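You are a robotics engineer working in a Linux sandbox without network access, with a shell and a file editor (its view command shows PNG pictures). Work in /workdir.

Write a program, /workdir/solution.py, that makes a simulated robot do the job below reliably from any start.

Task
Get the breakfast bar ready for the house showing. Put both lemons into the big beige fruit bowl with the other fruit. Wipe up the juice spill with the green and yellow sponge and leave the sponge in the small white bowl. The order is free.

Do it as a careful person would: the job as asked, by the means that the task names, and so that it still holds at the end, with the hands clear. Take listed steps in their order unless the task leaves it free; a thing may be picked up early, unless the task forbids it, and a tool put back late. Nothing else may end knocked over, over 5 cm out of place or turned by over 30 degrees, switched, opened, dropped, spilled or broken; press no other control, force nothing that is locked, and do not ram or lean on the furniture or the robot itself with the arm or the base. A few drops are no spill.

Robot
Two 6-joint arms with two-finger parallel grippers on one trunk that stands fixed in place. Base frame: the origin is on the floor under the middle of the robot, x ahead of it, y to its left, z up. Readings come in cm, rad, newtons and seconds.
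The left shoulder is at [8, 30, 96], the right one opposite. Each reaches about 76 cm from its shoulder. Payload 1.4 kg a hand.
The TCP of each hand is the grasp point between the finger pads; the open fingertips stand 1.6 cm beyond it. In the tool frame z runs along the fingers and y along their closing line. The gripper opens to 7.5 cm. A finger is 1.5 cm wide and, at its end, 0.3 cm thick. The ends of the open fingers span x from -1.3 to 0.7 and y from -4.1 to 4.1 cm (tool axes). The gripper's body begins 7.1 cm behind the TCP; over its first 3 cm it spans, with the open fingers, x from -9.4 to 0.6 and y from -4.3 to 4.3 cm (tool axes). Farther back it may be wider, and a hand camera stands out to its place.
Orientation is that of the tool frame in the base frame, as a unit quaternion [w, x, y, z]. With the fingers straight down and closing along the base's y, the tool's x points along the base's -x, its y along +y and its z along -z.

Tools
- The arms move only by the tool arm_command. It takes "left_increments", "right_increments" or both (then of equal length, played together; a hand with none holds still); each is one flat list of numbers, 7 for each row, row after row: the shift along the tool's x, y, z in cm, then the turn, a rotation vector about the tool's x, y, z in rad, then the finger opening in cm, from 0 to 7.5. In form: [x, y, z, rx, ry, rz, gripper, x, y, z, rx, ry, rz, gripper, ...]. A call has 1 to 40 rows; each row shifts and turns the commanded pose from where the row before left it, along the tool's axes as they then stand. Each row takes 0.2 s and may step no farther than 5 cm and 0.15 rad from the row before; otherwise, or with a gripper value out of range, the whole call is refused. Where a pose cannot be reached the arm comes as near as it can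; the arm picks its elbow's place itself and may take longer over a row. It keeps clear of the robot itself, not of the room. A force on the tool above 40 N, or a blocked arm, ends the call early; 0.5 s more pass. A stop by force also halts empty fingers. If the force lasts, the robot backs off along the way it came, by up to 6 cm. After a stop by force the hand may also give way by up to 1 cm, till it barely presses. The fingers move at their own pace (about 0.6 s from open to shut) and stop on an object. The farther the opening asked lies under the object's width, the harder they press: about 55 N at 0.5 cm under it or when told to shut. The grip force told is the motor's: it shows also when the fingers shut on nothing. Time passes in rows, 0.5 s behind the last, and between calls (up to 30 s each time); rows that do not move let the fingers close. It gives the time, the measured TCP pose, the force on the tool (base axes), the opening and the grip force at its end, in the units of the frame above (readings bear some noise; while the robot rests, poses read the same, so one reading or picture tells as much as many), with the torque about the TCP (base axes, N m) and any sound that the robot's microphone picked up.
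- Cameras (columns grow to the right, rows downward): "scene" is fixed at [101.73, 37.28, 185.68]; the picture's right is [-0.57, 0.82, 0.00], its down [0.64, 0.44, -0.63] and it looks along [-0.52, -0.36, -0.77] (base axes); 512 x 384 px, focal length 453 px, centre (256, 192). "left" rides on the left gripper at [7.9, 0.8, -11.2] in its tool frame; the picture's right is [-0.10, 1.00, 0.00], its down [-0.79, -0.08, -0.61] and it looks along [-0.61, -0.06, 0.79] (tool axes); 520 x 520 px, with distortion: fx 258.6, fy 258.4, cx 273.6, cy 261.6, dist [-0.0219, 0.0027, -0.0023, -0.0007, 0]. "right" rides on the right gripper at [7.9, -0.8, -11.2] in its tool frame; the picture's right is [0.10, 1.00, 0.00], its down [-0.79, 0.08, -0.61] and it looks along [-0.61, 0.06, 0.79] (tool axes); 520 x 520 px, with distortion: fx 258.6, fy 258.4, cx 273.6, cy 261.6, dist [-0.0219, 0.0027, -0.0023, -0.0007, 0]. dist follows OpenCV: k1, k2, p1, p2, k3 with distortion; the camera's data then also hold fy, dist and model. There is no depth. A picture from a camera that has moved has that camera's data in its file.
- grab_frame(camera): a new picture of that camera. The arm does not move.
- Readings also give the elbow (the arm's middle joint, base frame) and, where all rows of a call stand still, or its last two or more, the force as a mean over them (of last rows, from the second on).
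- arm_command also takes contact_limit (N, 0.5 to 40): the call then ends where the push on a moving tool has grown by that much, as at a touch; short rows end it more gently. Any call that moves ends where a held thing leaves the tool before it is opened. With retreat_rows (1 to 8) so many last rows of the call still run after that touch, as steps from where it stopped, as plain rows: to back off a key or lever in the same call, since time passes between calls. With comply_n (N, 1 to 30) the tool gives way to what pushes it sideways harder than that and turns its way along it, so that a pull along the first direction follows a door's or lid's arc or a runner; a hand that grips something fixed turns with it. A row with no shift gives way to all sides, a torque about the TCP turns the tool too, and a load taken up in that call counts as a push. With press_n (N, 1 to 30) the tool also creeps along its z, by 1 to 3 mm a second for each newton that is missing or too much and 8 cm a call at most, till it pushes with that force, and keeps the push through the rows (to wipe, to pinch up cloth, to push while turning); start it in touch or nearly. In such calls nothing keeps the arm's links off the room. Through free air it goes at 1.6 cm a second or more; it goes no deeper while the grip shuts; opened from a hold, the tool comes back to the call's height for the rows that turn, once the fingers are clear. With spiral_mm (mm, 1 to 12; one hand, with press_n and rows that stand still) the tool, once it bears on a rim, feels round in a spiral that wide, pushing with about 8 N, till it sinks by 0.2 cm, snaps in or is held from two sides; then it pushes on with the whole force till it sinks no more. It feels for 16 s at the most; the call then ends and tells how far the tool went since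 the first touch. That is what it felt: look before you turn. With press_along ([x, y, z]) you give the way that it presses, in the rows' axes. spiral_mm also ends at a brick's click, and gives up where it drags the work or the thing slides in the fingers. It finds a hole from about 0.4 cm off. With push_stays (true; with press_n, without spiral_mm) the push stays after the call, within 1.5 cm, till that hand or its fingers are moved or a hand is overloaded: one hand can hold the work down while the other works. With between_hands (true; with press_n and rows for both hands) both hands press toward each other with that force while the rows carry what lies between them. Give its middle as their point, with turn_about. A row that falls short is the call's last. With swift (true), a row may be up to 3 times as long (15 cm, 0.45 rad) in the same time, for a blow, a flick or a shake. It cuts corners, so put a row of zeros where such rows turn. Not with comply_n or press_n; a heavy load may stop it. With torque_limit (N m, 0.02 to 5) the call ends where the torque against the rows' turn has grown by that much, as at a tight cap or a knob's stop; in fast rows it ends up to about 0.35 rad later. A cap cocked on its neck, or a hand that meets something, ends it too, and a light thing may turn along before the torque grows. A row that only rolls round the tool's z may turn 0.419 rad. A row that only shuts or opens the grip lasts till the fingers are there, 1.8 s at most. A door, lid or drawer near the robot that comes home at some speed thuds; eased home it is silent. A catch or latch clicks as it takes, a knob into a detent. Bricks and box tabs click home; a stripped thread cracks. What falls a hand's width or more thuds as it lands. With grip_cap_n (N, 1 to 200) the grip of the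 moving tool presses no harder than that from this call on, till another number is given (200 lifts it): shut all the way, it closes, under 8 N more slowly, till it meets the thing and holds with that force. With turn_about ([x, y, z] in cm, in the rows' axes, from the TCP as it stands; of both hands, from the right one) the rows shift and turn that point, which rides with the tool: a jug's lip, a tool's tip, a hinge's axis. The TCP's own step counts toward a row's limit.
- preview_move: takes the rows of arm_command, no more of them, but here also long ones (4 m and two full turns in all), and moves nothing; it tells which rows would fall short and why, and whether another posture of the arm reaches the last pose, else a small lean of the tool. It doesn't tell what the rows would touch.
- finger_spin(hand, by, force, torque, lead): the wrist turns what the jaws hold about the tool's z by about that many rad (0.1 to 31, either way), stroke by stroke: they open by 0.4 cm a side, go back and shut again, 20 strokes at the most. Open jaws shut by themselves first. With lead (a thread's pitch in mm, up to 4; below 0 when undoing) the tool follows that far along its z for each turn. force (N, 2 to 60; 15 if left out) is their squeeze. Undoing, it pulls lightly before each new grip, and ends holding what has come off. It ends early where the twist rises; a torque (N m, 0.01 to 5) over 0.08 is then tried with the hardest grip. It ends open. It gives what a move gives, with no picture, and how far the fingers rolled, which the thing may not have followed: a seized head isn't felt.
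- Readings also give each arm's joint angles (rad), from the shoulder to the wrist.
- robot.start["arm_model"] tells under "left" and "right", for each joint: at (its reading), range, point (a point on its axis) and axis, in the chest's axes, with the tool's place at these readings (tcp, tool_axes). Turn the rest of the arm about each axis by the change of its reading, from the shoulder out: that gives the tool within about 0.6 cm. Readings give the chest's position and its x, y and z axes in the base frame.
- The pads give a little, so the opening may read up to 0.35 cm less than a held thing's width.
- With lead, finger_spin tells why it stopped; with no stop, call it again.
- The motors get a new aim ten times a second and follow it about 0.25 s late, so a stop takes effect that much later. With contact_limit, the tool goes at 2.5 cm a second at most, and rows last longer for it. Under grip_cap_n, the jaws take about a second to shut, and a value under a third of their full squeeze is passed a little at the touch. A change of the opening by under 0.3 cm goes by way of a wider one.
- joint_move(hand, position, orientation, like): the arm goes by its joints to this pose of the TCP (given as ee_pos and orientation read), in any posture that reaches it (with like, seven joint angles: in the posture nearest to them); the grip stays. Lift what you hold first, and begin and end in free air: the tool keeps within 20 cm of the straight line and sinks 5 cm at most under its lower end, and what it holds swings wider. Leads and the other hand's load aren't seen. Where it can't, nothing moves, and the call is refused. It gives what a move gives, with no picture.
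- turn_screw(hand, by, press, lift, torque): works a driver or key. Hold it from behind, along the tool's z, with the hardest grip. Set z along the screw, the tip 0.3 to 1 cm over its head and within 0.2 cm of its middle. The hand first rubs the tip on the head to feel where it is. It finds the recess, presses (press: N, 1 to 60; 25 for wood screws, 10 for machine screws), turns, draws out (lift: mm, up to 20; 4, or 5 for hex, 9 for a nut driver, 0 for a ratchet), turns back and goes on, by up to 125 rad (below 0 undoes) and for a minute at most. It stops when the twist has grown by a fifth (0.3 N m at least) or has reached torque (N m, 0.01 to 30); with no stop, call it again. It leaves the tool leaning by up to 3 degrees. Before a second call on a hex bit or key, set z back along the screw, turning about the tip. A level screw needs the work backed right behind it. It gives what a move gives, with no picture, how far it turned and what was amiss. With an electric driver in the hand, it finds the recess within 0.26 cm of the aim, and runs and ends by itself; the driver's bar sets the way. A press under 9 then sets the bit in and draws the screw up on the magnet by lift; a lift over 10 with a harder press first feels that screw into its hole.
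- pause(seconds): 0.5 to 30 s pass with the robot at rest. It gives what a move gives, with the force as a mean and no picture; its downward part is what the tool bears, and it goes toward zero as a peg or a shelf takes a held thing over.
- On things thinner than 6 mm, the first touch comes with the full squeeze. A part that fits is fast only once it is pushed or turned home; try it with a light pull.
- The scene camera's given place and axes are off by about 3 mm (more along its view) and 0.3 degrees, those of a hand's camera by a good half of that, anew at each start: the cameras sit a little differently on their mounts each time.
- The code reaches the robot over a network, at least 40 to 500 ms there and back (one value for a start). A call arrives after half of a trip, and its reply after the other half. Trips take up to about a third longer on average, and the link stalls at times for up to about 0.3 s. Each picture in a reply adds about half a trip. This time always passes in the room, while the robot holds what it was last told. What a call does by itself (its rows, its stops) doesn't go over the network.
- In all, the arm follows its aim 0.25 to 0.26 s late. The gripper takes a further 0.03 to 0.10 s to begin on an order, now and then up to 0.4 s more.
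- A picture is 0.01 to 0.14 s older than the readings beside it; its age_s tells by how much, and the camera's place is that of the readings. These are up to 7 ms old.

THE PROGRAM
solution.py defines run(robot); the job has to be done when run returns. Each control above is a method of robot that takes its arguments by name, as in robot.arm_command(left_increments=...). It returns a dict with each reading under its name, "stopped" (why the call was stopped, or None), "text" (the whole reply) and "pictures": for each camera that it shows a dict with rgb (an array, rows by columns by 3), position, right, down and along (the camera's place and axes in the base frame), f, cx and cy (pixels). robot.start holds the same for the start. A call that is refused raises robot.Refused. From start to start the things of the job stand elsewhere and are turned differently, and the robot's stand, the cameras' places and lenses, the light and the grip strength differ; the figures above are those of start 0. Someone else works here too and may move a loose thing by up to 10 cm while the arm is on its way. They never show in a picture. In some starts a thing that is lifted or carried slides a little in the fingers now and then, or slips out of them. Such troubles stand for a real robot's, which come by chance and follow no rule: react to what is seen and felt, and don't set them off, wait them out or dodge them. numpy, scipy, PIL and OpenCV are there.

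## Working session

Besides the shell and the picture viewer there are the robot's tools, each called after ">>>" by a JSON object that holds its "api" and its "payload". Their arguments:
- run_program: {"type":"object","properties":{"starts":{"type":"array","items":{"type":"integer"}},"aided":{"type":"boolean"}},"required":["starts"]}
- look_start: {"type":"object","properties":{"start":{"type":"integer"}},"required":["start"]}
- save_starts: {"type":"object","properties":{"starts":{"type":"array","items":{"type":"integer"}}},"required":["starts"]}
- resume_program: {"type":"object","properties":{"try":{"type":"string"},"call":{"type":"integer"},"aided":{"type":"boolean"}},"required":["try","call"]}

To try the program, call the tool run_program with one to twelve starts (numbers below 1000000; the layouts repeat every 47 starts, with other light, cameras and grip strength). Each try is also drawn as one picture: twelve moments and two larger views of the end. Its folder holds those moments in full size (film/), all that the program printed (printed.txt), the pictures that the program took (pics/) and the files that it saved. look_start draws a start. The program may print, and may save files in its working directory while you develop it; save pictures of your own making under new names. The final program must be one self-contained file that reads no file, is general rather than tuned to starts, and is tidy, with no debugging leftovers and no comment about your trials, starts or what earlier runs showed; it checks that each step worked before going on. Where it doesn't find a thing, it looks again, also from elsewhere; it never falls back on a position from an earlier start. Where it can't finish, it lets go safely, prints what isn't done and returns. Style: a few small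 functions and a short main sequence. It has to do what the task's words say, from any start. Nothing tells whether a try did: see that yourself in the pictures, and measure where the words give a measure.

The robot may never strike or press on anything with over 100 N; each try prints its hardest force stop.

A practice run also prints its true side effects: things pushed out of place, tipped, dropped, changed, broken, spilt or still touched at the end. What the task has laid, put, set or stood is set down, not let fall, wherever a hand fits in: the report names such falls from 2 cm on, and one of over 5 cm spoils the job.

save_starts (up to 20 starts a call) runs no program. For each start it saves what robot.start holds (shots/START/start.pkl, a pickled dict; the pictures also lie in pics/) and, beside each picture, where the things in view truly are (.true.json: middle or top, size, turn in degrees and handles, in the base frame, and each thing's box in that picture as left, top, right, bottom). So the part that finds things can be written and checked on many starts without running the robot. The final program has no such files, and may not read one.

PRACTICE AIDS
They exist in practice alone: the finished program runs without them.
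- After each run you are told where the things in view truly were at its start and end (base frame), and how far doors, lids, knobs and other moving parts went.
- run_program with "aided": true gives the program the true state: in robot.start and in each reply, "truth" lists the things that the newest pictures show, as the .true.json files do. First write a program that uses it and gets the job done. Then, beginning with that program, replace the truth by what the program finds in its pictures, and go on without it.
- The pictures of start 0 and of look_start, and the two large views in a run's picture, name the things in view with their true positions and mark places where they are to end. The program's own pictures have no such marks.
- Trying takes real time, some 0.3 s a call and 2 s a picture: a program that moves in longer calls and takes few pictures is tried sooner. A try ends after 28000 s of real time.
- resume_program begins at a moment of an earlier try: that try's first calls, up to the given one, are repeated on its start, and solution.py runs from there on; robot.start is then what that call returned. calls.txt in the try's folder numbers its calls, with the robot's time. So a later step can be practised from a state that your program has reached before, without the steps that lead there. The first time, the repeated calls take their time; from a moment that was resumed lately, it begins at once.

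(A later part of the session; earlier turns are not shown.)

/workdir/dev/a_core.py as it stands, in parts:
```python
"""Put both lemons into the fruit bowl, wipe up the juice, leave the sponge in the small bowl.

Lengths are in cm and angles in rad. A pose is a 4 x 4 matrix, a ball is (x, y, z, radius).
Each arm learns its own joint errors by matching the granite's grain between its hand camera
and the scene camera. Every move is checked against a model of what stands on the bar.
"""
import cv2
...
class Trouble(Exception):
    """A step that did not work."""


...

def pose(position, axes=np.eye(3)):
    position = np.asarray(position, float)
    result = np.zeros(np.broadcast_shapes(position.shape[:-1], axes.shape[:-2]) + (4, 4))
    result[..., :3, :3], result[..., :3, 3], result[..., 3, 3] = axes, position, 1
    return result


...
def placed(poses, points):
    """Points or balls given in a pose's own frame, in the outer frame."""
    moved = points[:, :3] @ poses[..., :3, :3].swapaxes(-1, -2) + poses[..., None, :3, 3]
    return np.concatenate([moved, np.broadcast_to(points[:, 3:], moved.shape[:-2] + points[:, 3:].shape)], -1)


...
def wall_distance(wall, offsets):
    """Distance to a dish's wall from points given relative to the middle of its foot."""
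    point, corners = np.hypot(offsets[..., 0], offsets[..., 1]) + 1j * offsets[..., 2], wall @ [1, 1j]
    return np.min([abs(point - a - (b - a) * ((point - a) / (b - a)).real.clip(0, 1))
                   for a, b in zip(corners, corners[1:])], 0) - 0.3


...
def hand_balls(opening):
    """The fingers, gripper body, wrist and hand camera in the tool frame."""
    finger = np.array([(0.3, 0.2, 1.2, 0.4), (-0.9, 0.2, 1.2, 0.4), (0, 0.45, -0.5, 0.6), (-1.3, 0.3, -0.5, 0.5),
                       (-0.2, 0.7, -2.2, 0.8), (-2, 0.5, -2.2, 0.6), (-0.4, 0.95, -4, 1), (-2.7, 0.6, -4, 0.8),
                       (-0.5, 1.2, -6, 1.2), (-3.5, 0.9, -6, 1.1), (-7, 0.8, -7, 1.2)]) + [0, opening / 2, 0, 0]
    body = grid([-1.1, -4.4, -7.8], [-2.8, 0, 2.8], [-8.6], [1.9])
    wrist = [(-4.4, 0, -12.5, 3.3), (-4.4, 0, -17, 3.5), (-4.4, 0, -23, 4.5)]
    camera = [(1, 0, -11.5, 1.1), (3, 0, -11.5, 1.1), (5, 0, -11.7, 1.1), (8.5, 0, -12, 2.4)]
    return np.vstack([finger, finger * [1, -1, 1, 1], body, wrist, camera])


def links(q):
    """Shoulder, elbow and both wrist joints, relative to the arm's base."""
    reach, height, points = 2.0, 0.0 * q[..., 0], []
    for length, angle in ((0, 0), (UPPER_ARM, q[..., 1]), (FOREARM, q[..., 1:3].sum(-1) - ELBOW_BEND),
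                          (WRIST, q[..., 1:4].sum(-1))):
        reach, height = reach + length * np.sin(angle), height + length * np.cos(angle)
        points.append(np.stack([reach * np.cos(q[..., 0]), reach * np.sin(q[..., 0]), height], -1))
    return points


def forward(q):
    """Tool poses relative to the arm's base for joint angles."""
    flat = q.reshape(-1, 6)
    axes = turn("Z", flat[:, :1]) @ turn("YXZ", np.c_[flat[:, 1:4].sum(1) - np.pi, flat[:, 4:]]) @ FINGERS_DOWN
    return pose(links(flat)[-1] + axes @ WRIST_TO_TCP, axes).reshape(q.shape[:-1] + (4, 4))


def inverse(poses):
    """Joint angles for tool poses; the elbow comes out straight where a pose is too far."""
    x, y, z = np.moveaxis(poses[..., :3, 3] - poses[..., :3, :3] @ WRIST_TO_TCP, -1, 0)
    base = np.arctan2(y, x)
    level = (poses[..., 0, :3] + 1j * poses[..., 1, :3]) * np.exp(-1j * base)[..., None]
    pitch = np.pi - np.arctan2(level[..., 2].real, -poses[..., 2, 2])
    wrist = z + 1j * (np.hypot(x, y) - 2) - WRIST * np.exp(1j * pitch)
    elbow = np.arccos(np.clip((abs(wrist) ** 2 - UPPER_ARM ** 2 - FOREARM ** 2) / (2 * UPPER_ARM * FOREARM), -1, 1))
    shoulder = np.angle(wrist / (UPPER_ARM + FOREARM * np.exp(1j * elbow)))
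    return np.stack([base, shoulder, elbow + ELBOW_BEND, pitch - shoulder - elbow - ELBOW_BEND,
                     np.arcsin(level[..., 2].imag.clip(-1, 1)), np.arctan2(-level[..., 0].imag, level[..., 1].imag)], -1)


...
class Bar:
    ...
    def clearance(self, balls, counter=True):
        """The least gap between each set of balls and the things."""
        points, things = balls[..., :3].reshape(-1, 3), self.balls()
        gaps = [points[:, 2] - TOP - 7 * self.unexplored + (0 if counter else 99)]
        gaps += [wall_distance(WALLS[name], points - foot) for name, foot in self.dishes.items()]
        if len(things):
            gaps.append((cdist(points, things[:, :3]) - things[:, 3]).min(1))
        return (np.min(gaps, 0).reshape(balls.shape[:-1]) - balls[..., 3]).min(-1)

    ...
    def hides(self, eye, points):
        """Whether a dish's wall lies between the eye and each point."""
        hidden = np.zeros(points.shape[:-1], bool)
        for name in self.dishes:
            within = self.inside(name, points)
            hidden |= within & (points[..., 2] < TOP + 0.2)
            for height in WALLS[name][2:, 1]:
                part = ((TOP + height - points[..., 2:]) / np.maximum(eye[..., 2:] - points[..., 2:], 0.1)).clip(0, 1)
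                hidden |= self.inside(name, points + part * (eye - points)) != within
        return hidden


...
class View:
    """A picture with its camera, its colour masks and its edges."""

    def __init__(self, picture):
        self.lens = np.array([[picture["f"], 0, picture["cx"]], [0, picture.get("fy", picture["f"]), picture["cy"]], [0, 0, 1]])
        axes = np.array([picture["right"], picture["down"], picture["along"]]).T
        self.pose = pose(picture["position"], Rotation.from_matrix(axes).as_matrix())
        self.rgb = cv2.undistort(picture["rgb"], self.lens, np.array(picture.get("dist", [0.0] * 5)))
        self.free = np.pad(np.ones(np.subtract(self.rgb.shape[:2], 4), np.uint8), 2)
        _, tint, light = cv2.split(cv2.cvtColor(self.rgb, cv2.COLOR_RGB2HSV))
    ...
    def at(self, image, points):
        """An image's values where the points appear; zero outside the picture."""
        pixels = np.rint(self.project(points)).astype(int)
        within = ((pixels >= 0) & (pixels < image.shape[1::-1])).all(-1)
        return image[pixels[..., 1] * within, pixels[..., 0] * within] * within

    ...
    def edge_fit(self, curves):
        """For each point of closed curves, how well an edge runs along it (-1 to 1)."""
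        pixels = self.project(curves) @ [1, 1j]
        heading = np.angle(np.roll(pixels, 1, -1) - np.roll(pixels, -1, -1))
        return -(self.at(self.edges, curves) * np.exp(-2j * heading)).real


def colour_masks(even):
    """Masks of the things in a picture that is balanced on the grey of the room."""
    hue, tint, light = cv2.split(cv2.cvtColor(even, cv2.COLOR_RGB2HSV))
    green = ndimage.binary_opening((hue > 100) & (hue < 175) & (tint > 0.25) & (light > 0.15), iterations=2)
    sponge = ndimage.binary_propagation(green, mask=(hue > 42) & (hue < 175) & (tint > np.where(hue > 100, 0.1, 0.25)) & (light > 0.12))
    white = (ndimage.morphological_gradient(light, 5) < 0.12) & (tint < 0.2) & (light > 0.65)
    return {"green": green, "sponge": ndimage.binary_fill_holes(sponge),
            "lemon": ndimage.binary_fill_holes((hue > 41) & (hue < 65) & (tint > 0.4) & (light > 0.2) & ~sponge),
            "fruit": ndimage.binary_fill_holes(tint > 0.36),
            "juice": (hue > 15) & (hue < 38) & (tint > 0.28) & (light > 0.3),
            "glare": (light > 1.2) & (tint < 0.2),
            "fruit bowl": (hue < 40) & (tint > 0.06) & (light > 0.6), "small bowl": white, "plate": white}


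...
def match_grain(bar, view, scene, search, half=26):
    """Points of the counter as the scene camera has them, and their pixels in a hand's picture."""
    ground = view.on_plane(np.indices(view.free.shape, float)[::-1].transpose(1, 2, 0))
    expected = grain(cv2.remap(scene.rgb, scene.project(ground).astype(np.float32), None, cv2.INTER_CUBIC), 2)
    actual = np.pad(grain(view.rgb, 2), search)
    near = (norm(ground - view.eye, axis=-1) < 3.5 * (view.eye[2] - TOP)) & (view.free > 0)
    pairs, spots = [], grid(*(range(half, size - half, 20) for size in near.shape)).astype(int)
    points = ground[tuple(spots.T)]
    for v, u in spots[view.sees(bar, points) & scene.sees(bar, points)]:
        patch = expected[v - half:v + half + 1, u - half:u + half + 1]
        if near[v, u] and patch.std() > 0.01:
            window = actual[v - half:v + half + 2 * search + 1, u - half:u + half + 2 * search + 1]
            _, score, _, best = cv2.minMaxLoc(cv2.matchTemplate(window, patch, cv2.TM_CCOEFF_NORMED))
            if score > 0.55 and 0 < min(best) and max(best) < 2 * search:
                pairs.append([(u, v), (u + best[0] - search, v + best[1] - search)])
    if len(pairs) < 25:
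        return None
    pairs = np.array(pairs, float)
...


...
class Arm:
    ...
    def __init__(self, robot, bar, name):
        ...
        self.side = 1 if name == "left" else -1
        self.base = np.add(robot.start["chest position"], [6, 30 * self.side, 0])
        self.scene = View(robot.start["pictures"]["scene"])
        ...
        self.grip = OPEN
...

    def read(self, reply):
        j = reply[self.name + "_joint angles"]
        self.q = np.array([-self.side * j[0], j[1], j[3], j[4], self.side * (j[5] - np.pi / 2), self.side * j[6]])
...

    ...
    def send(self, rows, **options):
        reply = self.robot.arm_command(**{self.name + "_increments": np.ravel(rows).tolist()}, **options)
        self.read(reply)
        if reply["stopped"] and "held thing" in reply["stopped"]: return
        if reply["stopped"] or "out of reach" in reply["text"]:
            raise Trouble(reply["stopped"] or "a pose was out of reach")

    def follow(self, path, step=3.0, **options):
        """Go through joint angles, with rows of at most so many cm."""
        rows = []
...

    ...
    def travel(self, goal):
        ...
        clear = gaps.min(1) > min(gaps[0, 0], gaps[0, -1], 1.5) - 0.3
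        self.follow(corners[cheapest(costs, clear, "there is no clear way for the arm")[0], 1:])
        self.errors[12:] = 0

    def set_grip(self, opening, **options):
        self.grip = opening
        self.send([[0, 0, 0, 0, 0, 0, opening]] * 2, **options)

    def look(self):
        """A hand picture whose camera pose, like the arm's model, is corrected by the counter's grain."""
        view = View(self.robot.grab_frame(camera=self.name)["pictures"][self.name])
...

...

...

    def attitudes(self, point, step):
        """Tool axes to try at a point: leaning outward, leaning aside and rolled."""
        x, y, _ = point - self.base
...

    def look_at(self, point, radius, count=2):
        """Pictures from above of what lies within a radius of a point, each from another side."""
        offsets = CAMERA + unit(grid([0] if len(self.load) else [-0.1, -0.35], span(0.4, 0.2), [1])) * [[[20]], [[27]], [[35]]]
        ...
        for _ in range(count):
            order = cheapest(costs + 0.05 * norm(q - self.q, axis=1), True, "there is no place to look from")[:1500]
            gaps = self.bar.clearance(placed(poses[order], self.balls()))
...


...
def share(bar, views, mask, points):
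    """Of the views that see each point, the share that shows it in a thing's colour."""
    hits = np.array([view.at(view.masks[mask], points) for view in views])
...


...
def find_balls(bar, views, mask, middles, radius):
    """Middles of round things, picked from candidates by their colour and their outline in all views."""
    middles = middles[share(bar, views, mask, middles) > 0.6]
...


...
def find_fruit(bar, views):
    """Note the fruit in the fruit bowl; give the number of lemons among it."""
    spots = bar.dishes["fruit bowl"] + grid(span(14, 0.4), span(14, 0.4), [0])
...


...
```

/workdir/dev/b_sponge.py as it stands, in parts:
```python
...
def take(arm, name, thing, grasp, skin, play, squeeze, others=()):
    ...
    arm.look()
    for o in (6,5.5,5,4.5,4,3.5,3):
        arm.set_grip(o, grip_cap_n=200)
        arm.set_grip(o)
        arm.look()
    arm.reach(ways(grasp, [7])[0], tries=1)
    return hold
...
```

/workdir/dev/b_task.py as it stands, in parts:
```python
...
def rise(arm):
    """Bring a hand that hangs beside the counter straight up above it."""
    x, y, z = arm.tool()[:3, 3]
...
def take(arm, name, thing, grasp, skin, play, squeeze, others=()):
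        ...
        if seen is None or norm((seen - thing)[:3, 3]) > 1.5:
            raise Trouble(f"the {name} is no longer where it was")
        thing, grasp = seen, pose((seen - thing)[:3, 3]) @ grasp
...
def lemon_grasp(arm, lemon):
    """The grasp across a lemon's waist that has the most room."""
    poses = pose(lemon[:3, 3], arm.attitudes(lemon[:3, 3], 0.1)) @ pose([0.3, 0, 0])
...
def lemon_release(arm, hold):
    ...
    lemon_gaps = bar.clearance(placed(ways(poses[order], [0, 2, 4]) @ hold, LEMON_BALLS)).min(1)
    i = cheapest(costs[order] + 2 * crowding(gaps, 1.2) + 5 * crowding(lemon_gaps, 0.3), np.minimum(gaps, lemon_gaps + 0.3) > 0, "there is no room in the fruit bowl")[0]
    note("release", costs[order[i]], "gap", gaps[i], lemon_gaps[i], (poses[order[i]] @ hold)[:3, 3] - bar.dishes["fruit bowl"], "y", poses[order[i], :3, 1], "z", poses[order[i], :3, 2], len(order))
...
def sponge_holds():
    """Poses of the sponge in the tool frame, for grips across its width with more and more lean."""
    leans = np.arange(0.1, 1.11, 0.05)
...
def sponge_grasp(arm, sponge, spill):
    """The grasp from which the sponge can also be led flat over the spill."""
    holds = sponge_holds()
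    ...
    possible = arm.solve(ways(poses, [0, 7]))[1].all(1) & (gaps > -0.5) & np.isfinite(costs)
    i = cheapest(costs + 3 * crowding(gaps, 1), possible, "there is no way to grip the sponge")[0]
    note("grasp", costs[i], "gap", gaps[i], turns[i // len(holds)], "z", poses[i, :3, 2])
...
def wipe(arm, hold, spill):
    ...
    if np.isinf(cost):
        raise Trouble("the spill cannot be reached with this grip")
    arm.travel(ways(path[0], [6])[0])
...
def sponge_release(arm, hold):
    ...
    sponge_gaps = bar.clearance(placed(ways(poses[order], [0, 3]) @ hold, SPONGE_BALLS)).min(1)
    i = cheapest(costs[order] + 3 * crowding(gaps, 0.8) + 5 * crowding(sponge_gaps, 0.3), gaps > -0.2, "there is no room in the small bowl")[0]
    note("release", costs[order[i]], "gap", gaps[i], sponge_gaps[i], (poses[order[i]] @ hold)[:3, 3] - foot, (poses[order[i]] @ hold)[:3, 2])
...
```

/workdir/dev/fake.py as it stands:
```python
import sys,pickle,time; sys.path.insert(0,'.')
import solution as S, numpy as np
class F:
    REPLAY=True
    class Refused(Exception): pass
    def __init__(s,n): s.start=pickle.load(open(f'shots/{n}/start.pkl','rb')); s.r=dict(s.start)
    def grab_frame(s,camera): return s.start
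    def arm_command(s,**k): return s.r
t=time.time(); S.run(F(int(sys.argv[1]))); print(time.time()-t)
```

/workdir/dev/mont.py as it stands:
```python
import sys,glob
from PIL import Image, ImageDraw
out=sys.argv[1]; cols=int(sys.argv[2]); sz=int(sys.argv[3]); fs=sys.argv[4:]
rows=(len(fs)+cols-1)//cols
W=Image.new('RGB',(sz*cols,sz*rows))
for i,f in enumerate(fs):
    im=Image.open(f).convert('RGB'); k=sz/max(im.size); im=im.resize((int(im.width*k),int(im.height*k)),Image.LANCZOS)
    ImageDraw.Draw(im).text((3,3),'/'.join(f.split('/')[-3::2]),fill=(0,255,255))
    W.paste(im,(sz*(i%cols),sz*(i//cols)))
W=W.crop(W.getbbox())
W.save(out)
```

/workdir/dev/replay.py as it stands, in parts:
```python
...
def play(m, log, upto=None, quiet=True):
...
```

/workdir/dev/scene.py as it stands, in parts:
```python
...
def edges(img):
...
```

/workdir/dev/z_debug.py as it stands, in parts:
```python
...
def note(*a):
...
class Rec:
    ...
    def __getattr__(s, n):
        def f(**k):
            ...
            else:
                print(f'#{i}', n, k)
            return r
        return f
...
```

View /tmp/m.png

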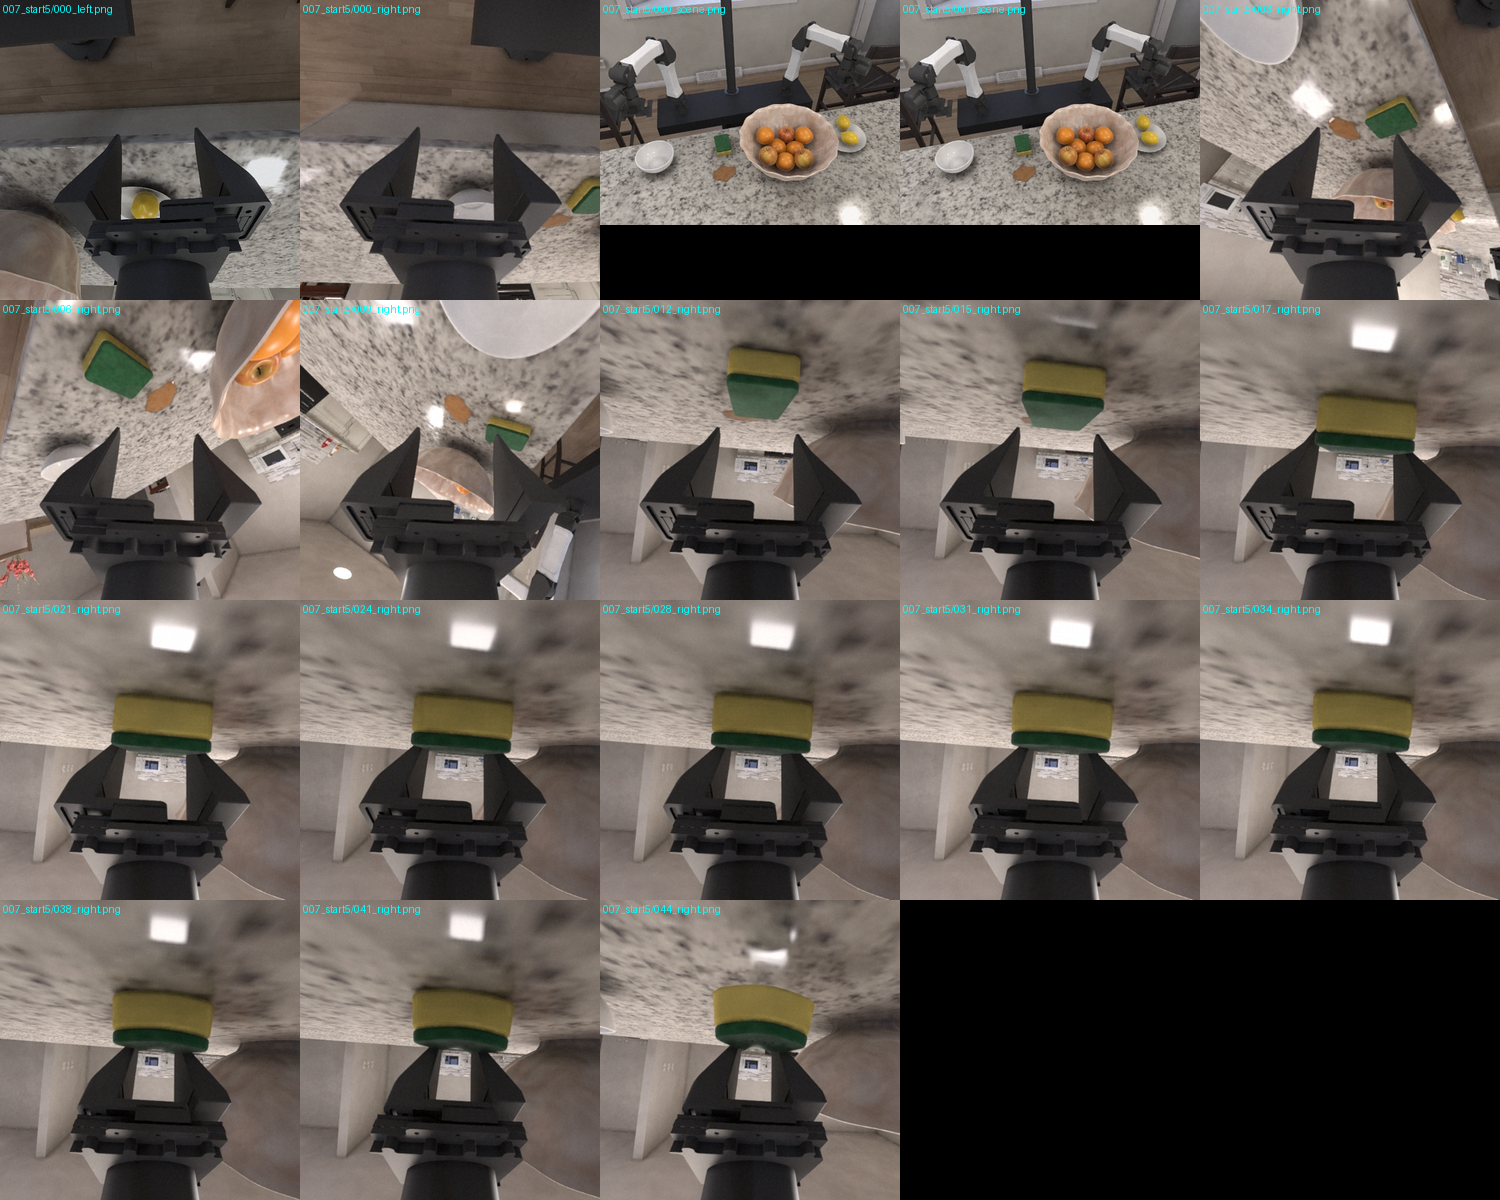

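```bash
cd /workdir && python - <<'EOF'
s=open('dev/a_core.py').read()
s=s.replace('''        self.send([[0, 0, 0, 0, 0, 0, opening]] * 2, **options)''','''        self.send([[0, 0, 0, 0, 0, 0, opening]], **options)
        self.read(self.robot.pause(seconds=0.8))''')
open('dev/a_core.py','w').write(s)
s=open('dev/b_sponge.py').read()
s=s.replace('''    for o in (6,5.5,5,4.5,4,3.5,3):
        arm.set_grip(o, grip_cap_n=200)
        arm.set_grip(o)
        arm.look()
''','''    arm.set_grip(4.0, grip_cap_n=30)
    arm.look()
    if hold[2, 0] < 0: hold = hold @ np.diag([-1, -1, 1, 1])
''')
open('dev/b_sponge.py','w').write(s)
s=open('dev/z_debug.py').read()
s=s.replace('''            else:
                print(f'#{i}', n, k)''','''            elif n == 'pause':
                print(f"#{i} pause t={r['t']}", *[f"o={r[h+'_opening']} g={r[h+'_grasp_force']}" for h in ('left','right')])
            else:
                print(f'#{i}', n, k)''')
open('dev/z_debug.py','w').write(s)
EOF
cat dev/a_core.py dev/b_sponge.py dev/z_debug.py > solution.py
```

```text
(no output)
```

>>> {"api": "run_program", "payload": {"starts": [5,0], "aided": true}}

```text
start 5: the program ran to its end; ended at 80 s after 49 calls; force stops 0; side effects: none; picture: runs/008_start5/film.png
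truly, at the start (base frame, cm): lemon middle [45.2, 43.7, 96.2], turned 63.0 degrees; fruit bowl middle [57.0, 11.0, 100.5], turned 90.0 degrees; lemon middle [54.5, 41.8, 95.8], turned 140.0 degrees; sponge middle [43.0, -13.0, 94.1]; cereal bowl middle [45.9, -40.7, 95.9], turned -175.0 degrees; side plate middle [51.0, 41.0, 93.5], turned 90.0 degrees; orange middle [52.8, 20.1, 101.6], turned -53.0 degrees; apple middle [49.3, 13.7, 100.0], turned -152.0 degrees; orange middle [55.9, 15.4, 97.7], turned 90.0 degrees
truly, at the end (base frame, cm): lemon middle [45.2, 43.7, 96.2], turned 63.0 degrees; fruit bowl middle [57.0, 11.0, 100.5], turned 90.0 degrees; lemon middle [54.5, 41.8, 95.8], turned 140.0 degrees; sponge middle [45.9, -40.9, 96.5]; cereal bowl middle [45.9, -40.7, 95.9], turned -175.0 degrees; side plate middle [51.0, 41.0, 93.5], turned 90.0 degrees; orange middle [52.8, 20.1, 101.6], turned -53.0 degrees; apple middle [49.3, 13.7, 100.0], turned -152.0 degrees; orange middle [55.9, 15.4, 97.7], turned 90.0 degrees

start 0: the program ran to its end; ended at 79 s after 52 calls; force stops 0; side effects: none; picture: runs/008_start0/film.png
truly, at the start (base frame, cm): lemon middle [55.2, 33.7, 96.2], turned 63.0 degrees; fruit bowl middle [67.0, 1.0, 100.5], turned 90.0 degrees; lemon middle [64.5, 31.8, 95.8], turned 140.0 degrees; sponge middle [48.1, -26.6, 94.1]; cereal bowl middle [54.6, -41.9, 95.9], turned -106.0 degrees; side plate middle [61.0, 31.0, 93.5], turned 90.0 degrees; orange middle [59.2, -5.5, 101.8], turned 22.0 degrees; orange middle [62.8, 10.1, 101.6], turned -53.0 degrees; apple middle [59.3, 3.7, 100.0], turned -152.0 degrees; orange middle [65.9, 5.4, 97.7], turned 90.0 degrees; orange middle [63.5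, -1.5, 97.5], turned 132.0 degrees
truly, at the end (base frame, cm): lemon middle [55.2, 33.7, 96.2], turned 63.0 degrees; fruit bowl middle [67.0, 1.0, 100.5], turned 90.0 degrees; lemon middle [64.5, 31.8, 95.8], turned 140.0 degrees; sponge middle [54.4, -41.9, 96.5]; cereal bowl middle [54.6, -41.9, 95.9], turned -106.0 degrees; side plate middle [61.0, 31.0, 93.5], turned 90.0 degrees; orange middle [59.2, -5.5, 101.8], turned 22.0 degrees; orange middle [62.8, 10.1, 101.6], turned -53.0 degrees; apple middle [67.9, -6.9, 99.6], turned -100.0 degrees; apple middle [59.3, 3.7, 100.0], turned -152.0 degrees; orange middle [63.5, -1.5, 97.5], turned 132.0 degrees; orange middle [65.9, 5.4, 97.7], turned 90.0 degrees
```

```bash
cd /workdir && grep -v -E "calib|jump|grab_fr" runs/008_start5/printed.txt | tail -n 58 | cut -c1-400; python dev/mont.py /tmp/m.png 5 300 $(ls runs/008_start5/pics/*.png | tail -13)
```

```text
    q [ 0.61 -0.1   1.96  0.5  -0.43 -0.4 ] true [ 40.18 -12.52 101.01] lag [ 0.18 -0.02 -0.37]
    fit sponge [ 42.99 -12.4   94.12] [-1.  0.  0.] 221 [0.03 0.06 0.1 ] [-0.36 -0.32  0.31 -0.04 -0.34 -0.26]
#10 r n=3 t=27.9 [41.0, -12.38, 100.0] F[0.4, 1.2, 1.6] o=7.5 g=0.1 
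    q [ 0.61 -0.09  2.04  0.37 -0.44 -0.4 ] true [ 41.12 -12.34  99.38] lag [-0.22  0.06  0.72]
#11 r n=1 t=28.6 [41.17, -12.49, 99.26] F[-1.3, -0.6, 0.1] o=7.5 g=0.1 
    q [ 0.6  -0.07  2.04  0.36 -0.44 -0.4 ] true [ 41.26 -12.38  98.69] lag [-0.04  0.   -0.11]
    fit sponge [ 43.02 -12.68  94.12] [-1.    0.01  0.  ] 226 [0.04 0.07 0.1 ] [-0.1   0.93  0.09 -0.18 -0.68 -0.16]
#13 r n=5 t=30.5 [43.03, -12.9, 95.75] F[-1.4, 0.5, 1.8] o=7.5 g=0.1 
    q [ 0.56  0.01  2.11  0.21 -0.41 -0.36] true [ 43.13 -12.78  95.18] lag [ 0.11 -0.11  0.15]
#14 r n=1 t=31.3 [42.9, -12.8, 95.54] F[-3.1, -2.4, 0.3] o=7.5 g=0.0 
    q [ 0.56  0.01  2.11  0.2  -0.41 -0.36] true [ 42.99 -12.65  94.91] lag [-0.05  0.05 -0.14]
#16 r n=1 t=33.9 [42.97, -12.76, 95.53] F[-1.8, 0.2, 2.1] o=4.03 g=8.3 
#17 pause t=35.2 o=7.5 g=0.0 o=4.03 g=8.2
#19 r n=8 t=37.6 [40.06, -12.98, 100.93] F[-0.8, -2.0, -4.2] o=4.01 g=7.6 
    q [ 0.61 -0.1   1.99  0.49 -0.43 -0.39] true [ 40.15 -12.91 100.31] lag [ 0.02 -0.23 -1.09]
    strokes [0.83] [1.46] [2]
#21 r n=8 t=40.3 [54.93, -19.41, 101.84] F[-3.5, 0.2, 0.2] o=4.01 g=7.6 
    q [0.1  0.32 1.51 0.49 0.44 0.44] true [ 54.83 -18.98 101.27] lag [-0.35  0.22  0.94]
#22 r n=5 t=41.8 [56.87, -18.85, 97.78] F[3.4, -1.0, 2.6] o=4.01 g=7.2 
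    q [0.11 0.42 1.53 0.39 0.44 0.45] true [ 56.71 -18.4   97.14] lag [ 0.27 -0.27  0.45]
#23 r n=1 t=42.6 [56.69, -18.51, 97.37] F[-2.8, -0.3, -0.5] o=4.01 g=7.6 
    q [0.12 0.42 1.54 0.37 0.44 0.45] true [ 56.54 -18.06  96.76] lag [ 0.05  0.12 -0.02]
#24 r n=3 t=43.7 [57.32, -18.09, 95.83] F[5.1, -2.2, 3.3] o=4.01 g=7.0 
    q [0.13 0.45 1.56 0.31 0.44 0.44] true [ 57.18 -17.67  95.23] lag [ 0.11 -0.08  0.36]
#26 r n=5 t=45.5 [59.99, -16.02, 95.37] F[-8.4, -2.4, 2.2] o=4.03 g=7.4 
    q [0.17 0.56 1.44 0.31 0.4  0.41] true [ 59.86 -15.56  94.75] lag [ 0.31 -0.06 -0.48]
#28 r n=6 t=47.5 [57.88, -15.83, 95.43] F[9.7, 1.9, 3.5] o=4.03 g=7.6 
    q [0.18 0.44 1.63 0.16 0.39 0.39] true [ 57.82 -15.48  94.8 ] lag [2.03 0.6  0.05]
#30 r n=7 t=49.6 [56.64, -14.01, 94.95] F[-8.0, -5.3, 6.9] o=4.04 g=8.4 
    q [0.23 0.45 1.6  0.24 0.34 0.35] true [ 56.55 -13.7   94.33] lag [-0.45 -1.22 -0.47]
#32 r n=7 t=51.9 [54.72, -12.01, 95.13] F[5.8, 1.6, 5.5] o=4.04 g=8.6 
    q [0.27 0.38 1.72 0.14 0.33 0.33] true [ 54.73 -11.72  94.52] lag [1.49 1.32 0.19]
#34 r n=8 t=54.3 [48.96, -15.39, 96.36] F[-1.1, 1.5, -3.4] o=4.01 g=7.6 
    q [0.23 0.29 1.66 0.55 0.37 0.36] true [ 48.74 -15.04  95.92] lag [-2.61 -0.39 -4.41]
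#35 r n=8 t=56.9 [46.79, -17.77, 116.91] F[-7.0, -2.4, -8.3] o=4.01 g=7.2 
    q [0.26 0.36 0.7  1.47 0.31 1.17] true [ 46.58 -17.55 116.38] lag [-0.15 -0.4   1.  ]
#37 r n=15 t=62.7 [41.34, -13.69, 112.99] F[3.0, 2.5, 3.4] o=4.01 g=7.2 
    q [ 0.7   0.12  1.3   1.1  -0.82 -0.63] true [ 41.53 -13.76 112.63] lag [-0.04  0.18 -0.3 ]
    left over 0
    release 3.7 gap 0.78 0.3 [0.  0.  3.7] [0.03 0.01 1.  ]
#40 r n=12 t=69.7 [42.43, -41.08, 105.51] F[0.7, 0.8, 2.3] o=4.01 g=7.2 
    q [-0.39 -0.15  1.87  0.59  0.29  0.32] true [ 42.33 -40.08 104.79] lag [-0.28  0.19  0.46]
#41 r n=6 t=71.4 [44.81, -41.36, 100.43] F[1.0, -0.7, 4.1] o=4.01 g=7.1 
    q [-0.37 -0.05  1.97  0.4   0.29  0.31] true [ 44.7  -40.43  99.71] lag [ 0.11 -0.21 -0.03]
#42 r n=1 t=72.2 [44.88, -41.14, 100.41] F[0.4, -1.7, 1.2] o=4.01 g=6.8 
    q [-0.36 -0.05  1.97  0.39  0.29  0.31] true [ 44.77 -40.18  99.7 ] lag [ 0.15  0.08 -0.04]
#43 r n=6 t=73.9 [45.86, -41.21, 97.99] F[0.3, 0.0, 2.2] o=4.01 g=7.3 
    q [-0.36 -0.    2.03  0.29  0.29  0.31] true [ 45.76 -40.24  97.23] lag [-0.03 -0.04  0.24]
#44 r n=1 t=74.7 [45.91, -41.2, 97.82] F[1.5, -1.2, 2.8] o=4.01 g=7.3 
    q [-0.35  0.    2.03  0.28  0.28  0.3 ] true [ 45.79 -40.29  97.12] lag [ 0.01 -0.09  0.08]
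#46 r n=1 t=75.9 [45.93, -41.19, 97.57] F[-1.8, -0.2, -0.4] o=7.5 g=0.1 
#47 pause t=77.2 o=7.5 g=0.0 o=7.5 g=0.1
#48 r n=9 t=79.7 [42.77, -41.08, 104.1] F[3.0, 0.7, 0.3] o=7.5 g=0.1 
    q [-0.38 -0.11  1.86  0.6   0.29  0.32] true [ 42.63 -40.09 103.42] lag [ 0.03  0.19 -0.91]



                                                                                                                                                                                                                                                                                                                                                                                                                
```

View /tmp/m.png

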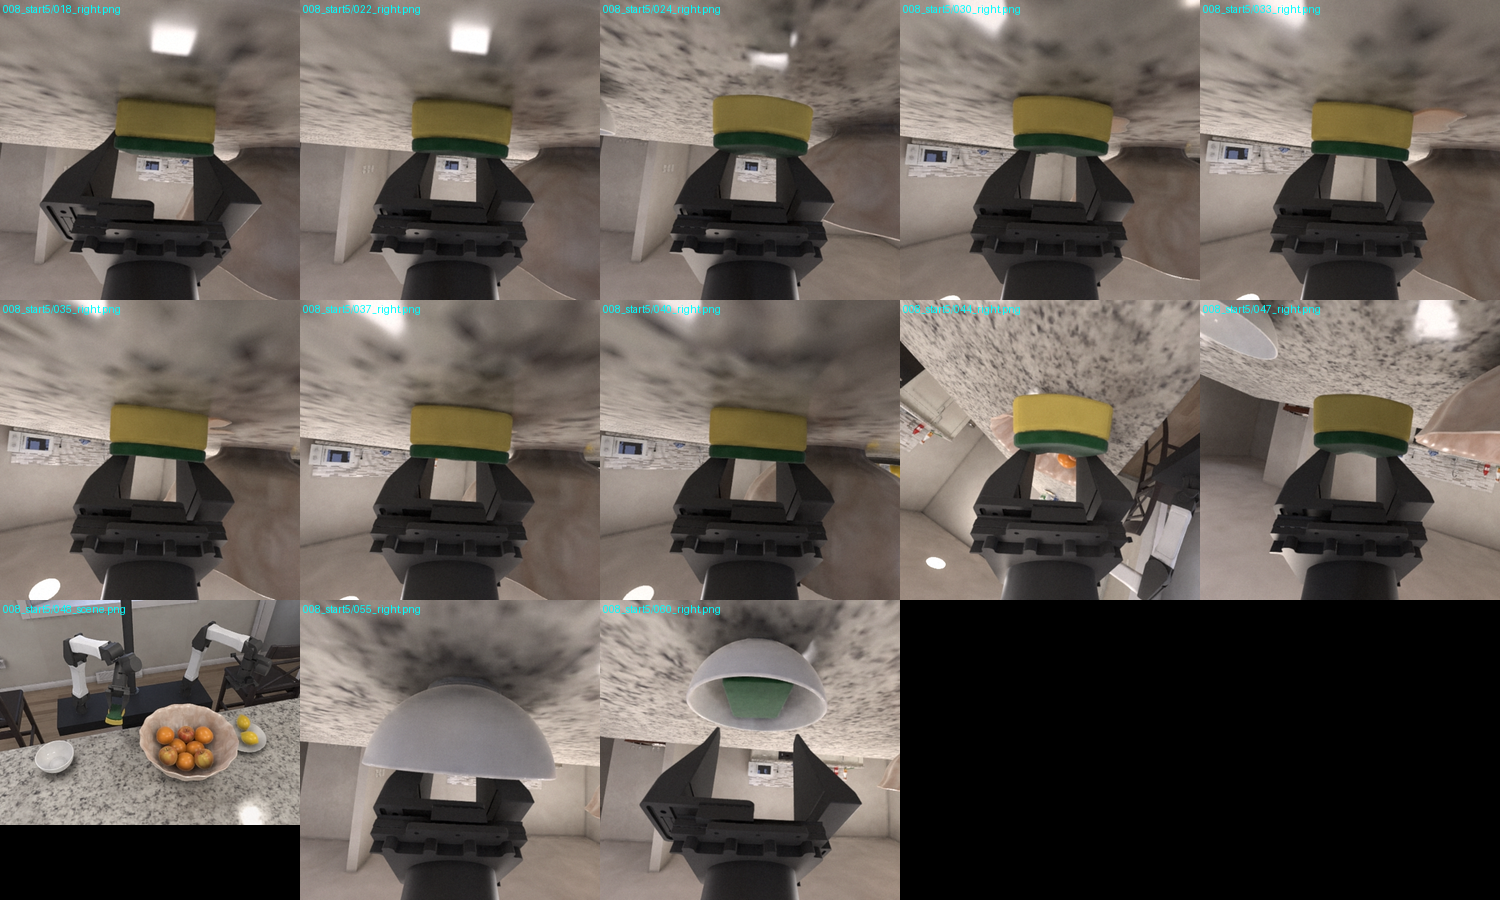

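```bash
mkdir -p /workdir/dev/old && cd /workdir && cp dev/a_core.py dev/b_task.py dev/old/ && cat > dev/main.py <<'EOF'
"""Put both lemons into the fruit bowl, wipe up the juice, leave the sponge in the small bowl.

Lengths are in cm and angles in rad. A pose is a 4 x 4 matrix, a ball is (x, y, z, radius).
Each arm learns its own joint errors by matching the granite's grain between its hand camera
and the scene camera. Every move is checked against a model of what stands on the bar.
"""
from collections import namedtuple
from functools import lru_cache

import cv2
import numpy as np
from scipy import ndimage
from scipy.linalg import block_diag
from scipy.optimize import least_squares
from scipy.spatial import ConvexHull
from scipy.spatial.distance import cdist
from scipy.spatial.transform import Rotation

norm = np.linalg.norm

# The bar's height and the sizes of the things; a dish is its wall as (radius, height).
TOP = 92.5
WALLS = {
    "fruit bowl": np.array([(0, 1.1), (5.4, 1.2), (10.5, 4), (13, 6.5), (15.4, 10), (17, 13.3), (18.2, 15.7)]),
    "small bowl": np.array([(0, 0.5), (3, 0.6), (4.9, 1.7), (6.4, 4), (7.35, 6.7)]),
    "plate": np.array([(0, 0.3), (5, 0.4), (9.9, 1.9)]),
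}
FRUIT_RADIUS = 3.65
LEMON_RADIUS = 2.9
SPONGE_HALF = np.array([4.65, 3.15, 1.58])

# The arm's joints are base, shoulder, elbow, wrist pitch, wrist yaw and roll.
UPPER_ARM, FOREARM, ELBOW_BEND, WRIST = 26.41, 25.23, 0.239, 7.37
WRIST_TO_TCP = np.array([4.41, 0, 16.64])
JOINT_MIN = np.array([-2.0, -1.4, 0.45, -1.5, -1.4, -2.0])
JOINT_MAX = np.array([2.0, 2.0, 2.9, 1.52, 1.4, 2.0])
JOINT_PLAY = np.array([0.003, 0.002, 0.002, 0.004, 0.005, 0.005])
CAMERA = np.array([7.9, 0, -11.2])
FINGERS_DOWN = np.diag([-1.0, 1, -1])
OPEN = 7.5

UP = np.array([0, 0, 1.0])
RING = np.array([(np.cos(a), np.sin(a), 0) for a in np.arange(48) * np.pi / 24])


class Trouble(Exception):
    """A step that did not work."""


# ---------------------------------------------------------------- geometry

def pose(position, axes=np.eye(3)):
    position = np.asarray(position, float)
    result = np.zeros(np.broadcast_shapes(position.shape[:-1], axes.shape[:-2]) + (4, 4))
    result[..., :3, :3], result[..., :3, 3], result[..., 3, 3] = axes, position, 1
    return result


def turn(order, angles):
    return Rotation.from_euler(order, angles).as_matrix()


def placed(poses, points):
    """Points or balls given in a pose's own frame, in the outer frame."""
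    moved = points[:, :3] @ poses[..., :3, :3].swapaxes(-1, -2) + poses[..., None, :3, 3]
    return np.concatenate([moved, np.broadcast_to(points[:, 3:], moved.shape[:-2] + points[:, 3:].shape)], -1)


def backed(poses, distance):
    """Tool poses drawn back by a distance, half upward and half along the fingers."""
    return pose(distance * unit(UP - poses[..., :3, 2])) @ poses


def grid(*axes):
    return np.stack(np.meshgrid(*axes, indexing="ij"), -1).reshape(-1, len(axes)).astype(float)


def span(half, step):
    return np.arange(-int(half / step), int(half / step) + 1) * step


def unit(vectors):
    return vectors / (norm(vectors, axis=-1, keepdims=True) + 1e-9)


def lack(values, wanted):
    return np.maximum(wanted - values, 0)


def cheapest(costs, trouble):
    """The indices of the choices with a finite cost, cheapest first."""
    if not np.isfinite(costs).any():
        raise Trouble(trouble)
    return np.argsort(costs)[:np.isfinite(costs).sum()]


def barred(impossible):
    return np.where(impossible, np.inf, 0)


@lru_cache
def wall_table(name):
    """Distances to a dish's wall by height and radius, in steps of 1 mm."""
    corners = np.rint(10 * WALLS[name]).astype(np.int32)
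    return ndimage.distance_transform_edt(cv2.polylines(np.ones((400, 400), np.uint8), [corners], False, 0)) / 10 - 0.3


def wall_distance(name, offsets):
    """Distance to a dish's wall from points given relative to the middle of its foot."""
    cells = np.rint(10 * np.array([offsets[..., 2], np.hypot(offsets[..., 0], offsets[..., 1])]))
    return wall_table(name)[tuple(cells.clip(0, 399).astype(int))]


# What is picked up: points of its skin, balls that fill it, and the opening asked to hold it.
Shape = namedtuple("Shape", "name skin balls grip")
LEMON = Shape("lemon",
              np.vstack([RING[::3, ::-1] * radius + [side * x, 0, 0] for side in (-1, 1) for x, radius in
                         [(0.3, 2.82), (1, 2.7), (1.7, 2.42), (2.4, 1.95), (3, 1.28), (3.4, 0.6), (3.8, 0.25)]]),
              np.array([(0, 0, 0, LEMON_RADIUS), (-1.4, 0, 0, 2.3), (1.4, 0, 0, 2.3)]), 0.0)
SPONGE = Shape("sponge",
               np.vstack([grid([-1, 1], [-1, 1], [-1, 1]) * (SPONGE_HALF - cut) for cut in ([0.5, 0, 0], [0, 0.5, 0])]),
               grid([-3.2, 0, 3.2], [-1.7, 1.7], [0], [1.55]), 4.0)


def hand_balls(opening):
    """The fingers, gripper body, wrist and hand camera in the tool frame."""
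    finger = np.array([(0.3, 0.2, 1.2, 0.4), (-0.9, 0.2, 1.2, 0.4), (0, 0.45, -0.5, 0.6), (-1.3, 0.3, -0.5, 0.5),
                       (-0.2, 0.7, -2.2, 0.8), (-2, 0.5, -2.2, 0.6), (-0.4, 0.95, -4, 1), (-2.7, 0.6, -4, 0.8),
                       (-0.5, 1.2, -6, 1.2), (-3.5, 0.9, -6, 1.1), (-7, 0.8, -7, 1.2)]) + [0, opening / 2, 0, 0]
    body = grid([-1.1, -4.4, -7.8], [-2.8, 0, 2.8], [-8.6], [1.9])
    wrist = [(-4.4, 0, -12.5, 3.3), (-4.4, 0, -17, 3.5), (-4.4, 0, -23, 4.5)]
    camera = [(1, 0, -11.5, 1.1), (3, 0, -11.5, 1.1), (5, 0, -11.7, 1.1), (8.5, 0, -12, 2.4)]
    return np.vstack([finger, finger * [1, -1, 1, 1], body, wrist, camera])


def links(q):
    """Shoulder, elbow and both wrist joints, relative to the arm's base."""
    reach, height, points = 2.0, 0.0 * q[..., 0], []
    for length, angle in ((0, 0), (UPPER_ARM, q[..., 1]), (FOREARM, q[..., 1:3].sum(-1) - ELBOW_BEND),
                          (WRIST, q[..., 1:4].sum(-1))):
        reach, height = reach + length * np.sin(angle), height + length * np.cos(angle)
        points.append(np.stack([reach * np.cos(q[..., 0]), reach * np.sin(q[..., 0]), height], -1))
    return points


def forward(q):
    """Tool poses relative to the arm's base for joint angles."""
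    flat = q.reshape(-1, 6)
    axes = turn("Z", flat[:, :1]) @ turn("YXZ", np.c_[flat[:, 1:4].sum(1) - np.pi, flat[:, 4:]]) @ FINGERS_DOWN
    return pose(links(flat)[-1] + axes @ WRIST_TO_TCP, axes).reshape(q.shape[:-1] + (4, 4))


def inverse(poses):
    """Joint angles for tool poses; the elbow comes out straight where a pose is too far."""
    x, y, z = np.moveaxis(poses[..., :3, 3] - poses[..., :3, :3] @ WRIST_TO_TCP, -1, 0)
    base = np.arctan2(y, x)
    level = (poses[..., 0, :3] + 1j * poses[..., 1, :3]) * np.exp(-1j * base)[..., None]
    pitch = np.pi - np.arctan2(level[..., 2].real, -poses[..., 2, 2])
    wrist = z + 1j * (np.hypot(x, y) - 2) - WRIST * np.exp(1j * pitch)
    elbow = np.arccos(np.clip((abs(wrist) ** 2 - UPPER_ARM ** 2 - FOREARM ** 2) / (2 * UPPER_ARM * FOREARM), -1, 1))
    shoulder = np.angle(wrist / (UPPER_ARM + FOREARM * np.exp(1j * elbow)))
    yaw, roll = np.arcsin(level[..., 2].imag.clip(-1, 1)), np.arctan2(-level[..., 0].imag, level[..., 1].imag)
    return np.stack([base, shoulder, elbow + ELBOW_BEND, pitch - shoulder - elbow - ELBOW_BEND, yaw, roll], -1)


# ---------------------------------------------------------------- pictures

class View:
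    """A picture with its camera, its colour masks and its edges."""

    def __init__(self, picture):
        f = picture["f"]
        self.lens = np.array([[f, 0, picture["cx"]], [0, picture.get("fy", f), picture["cy"]], [0, 0, 1]])
        axes = np.array([picture["right"], picture["down"], picture["along"]]).T
        self.pose = pose(picture["position"], Rotation.from_matrix(axes).as_matrix())
        self.rgb = cv2.undistort(picture["rgb"], self.lens, np.array(picture.get("dist", [0.0] * 5)))
        self.free = np.pad(np.ones(np.subtract(self.rgb.shape[:2], 4), np.uint8), 2)
        _, tint, light = cv2.split(cv2.cvtColor(self.rgb, cv2.COLOR_RGB2HSV))
        pale = tint <= max(70, np.percentile(tint, 60))
        grey = np.median(self.rgb[pale & (light >= np.median(light))], 0)
        even = cv2.GaussianBlur((self.rgb / np.maximum(grey, 1)).astype(np.float32), (0, 0), 0.7)
        self.masks = colour_masks(even)
        slope = (cv2.Sobel(even, -1, 1, 0) + 1j * cv2.Sobel(even, -1, 0, 1)) / 8
        self.edges = (ndimage.gaussian_filter((slope ** 2).sum(-1), 1)
                      / (ndimage.gaussian_filter((abs(slope) ** 2).sum(-1), 1) + 0.002))

    @property
    def eye(self):
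        return self.pose[:3, 3]

    def project(self, points):
        seen = (points - self.eye) @ (self.pose[:3, :3] @ self.lens.T)
        return seen[..., :2] / np.maximum(seen[..., 2:], 1e-3)

    def rays(self, pixels):
        return unit(np.insert(pixels, 2, 1, -1) @ (self.pose[:3, :3] @ np.linalg.inv(self.lens)).T)

    def on_counter(self, pixels):
        rays = self.rays(pixels)
        return self.eye + rays * (TOP - self.eye[2]) / np.minimum(rays[..., 2:], -1e-3)

    def at(self, image, points):
        """An image's values where the points appear; zero outside the picture."""
        pixels = np.rint(self.project(points)).astype(int)
        within = ((pixels >= 0) & (pixels < image.shape[1::-1])).all(-1)
        return image[pixels[..., 1] * within, pixels[..., 0] * within] * within

    def sees(self, bar, points):
        return (self.at(self.free, points) > 0) & ~bar.hides(self.eye, points)

    def blank_out(self, balls):
        depths = (balls[:, :3] - self.eye) @ self.pose[:3, 2]
        for pixel, radius, depth in zip(self.project(balls[:, :3]), balls[:, 3], depths):
            if depth > radius + 3.5:
                cv2.circle(self.free, pixel.astype(int).tolist(), int(self.lens[0, 0] * radius / depth) + 4, 0, -1)
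        return self

    def edge_fit(self, curves):
        """For each point of closed curves, how well an edge runs along it (-1 to 1)."""
        pixels = self.project(curves) @ [1, 1j]
        heading = np.angle(np.roll(pixels, 1, -1) - np.roll(pixels, -1, -1))
        return -(self.at(self.edges, curves) * np.exp(-2j * heading)).real


def colour_masks(even):
    """Masks of the things in a picture that is balanced on the grey of the room."""
    hue, tint, light = cv2.split(cv2.cvtColor(even, cv2.COLOR_RGB2HSV))

    def colour(first, last, least_tint, least_light):
        return (hue > first) & (hue < last) & (tint > least_tint) & (light > least_light)

    green = ndimage.binary_opening(colour(100, 175, 0.25, 0.15), iterations=2)
    sponge = ndimage.binary_propagation(green, mask=colour(42, 175, 0.25, 0.12) | colour(100, 175, 0.1, 0.3))
    white = (ndimage.morphological_gradient(light, 5) < 0.12) & (tint < 0.2) & (light > 0.65)
    return {"sponge": ndimage.binary_fill_holes(sponge),
            "lemon": ndimage.binary_fill_holes(colour(41, 65, 0.4, 0.2) & ~sponge),
            "fruit": ndimage.binary_fill_holes(tint > 0.36),
            "spill": colour(15, 38, 0.28, 0.3), "glare": (light > 1.2) & (tint < 0.2),
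            "fruit bowl": colour(0, 40, 0.06, 0.6), "small bowl": white, "plate": white}


def grain(rgb, size):
    grey = np.log(cv2.cvtColor(rgb, cv2.COLOR_RGB2GRAY).astype(np.float32) + 20)
    return (cv2.GaussianBlur(grey, (0, 0), size) - cv2.GaussianBlur(grey, (0, 0), 4 * size)).clip(-0.15, 0.15)


def match_grain(bar, view, search, half=26):
    """Points of the counter as the scene camera has them, and their pixels in a hand's picture."""
    ground = view.on_counter(np.indices(view.free.shape, float)[::-1].transpose(1, 2, 0))
    expected = grain(cv2.remap(bar.scene.rgb, bar.scene.project(ground).astype(np.float32), None, cv2.INTER_CUBIC), 2)
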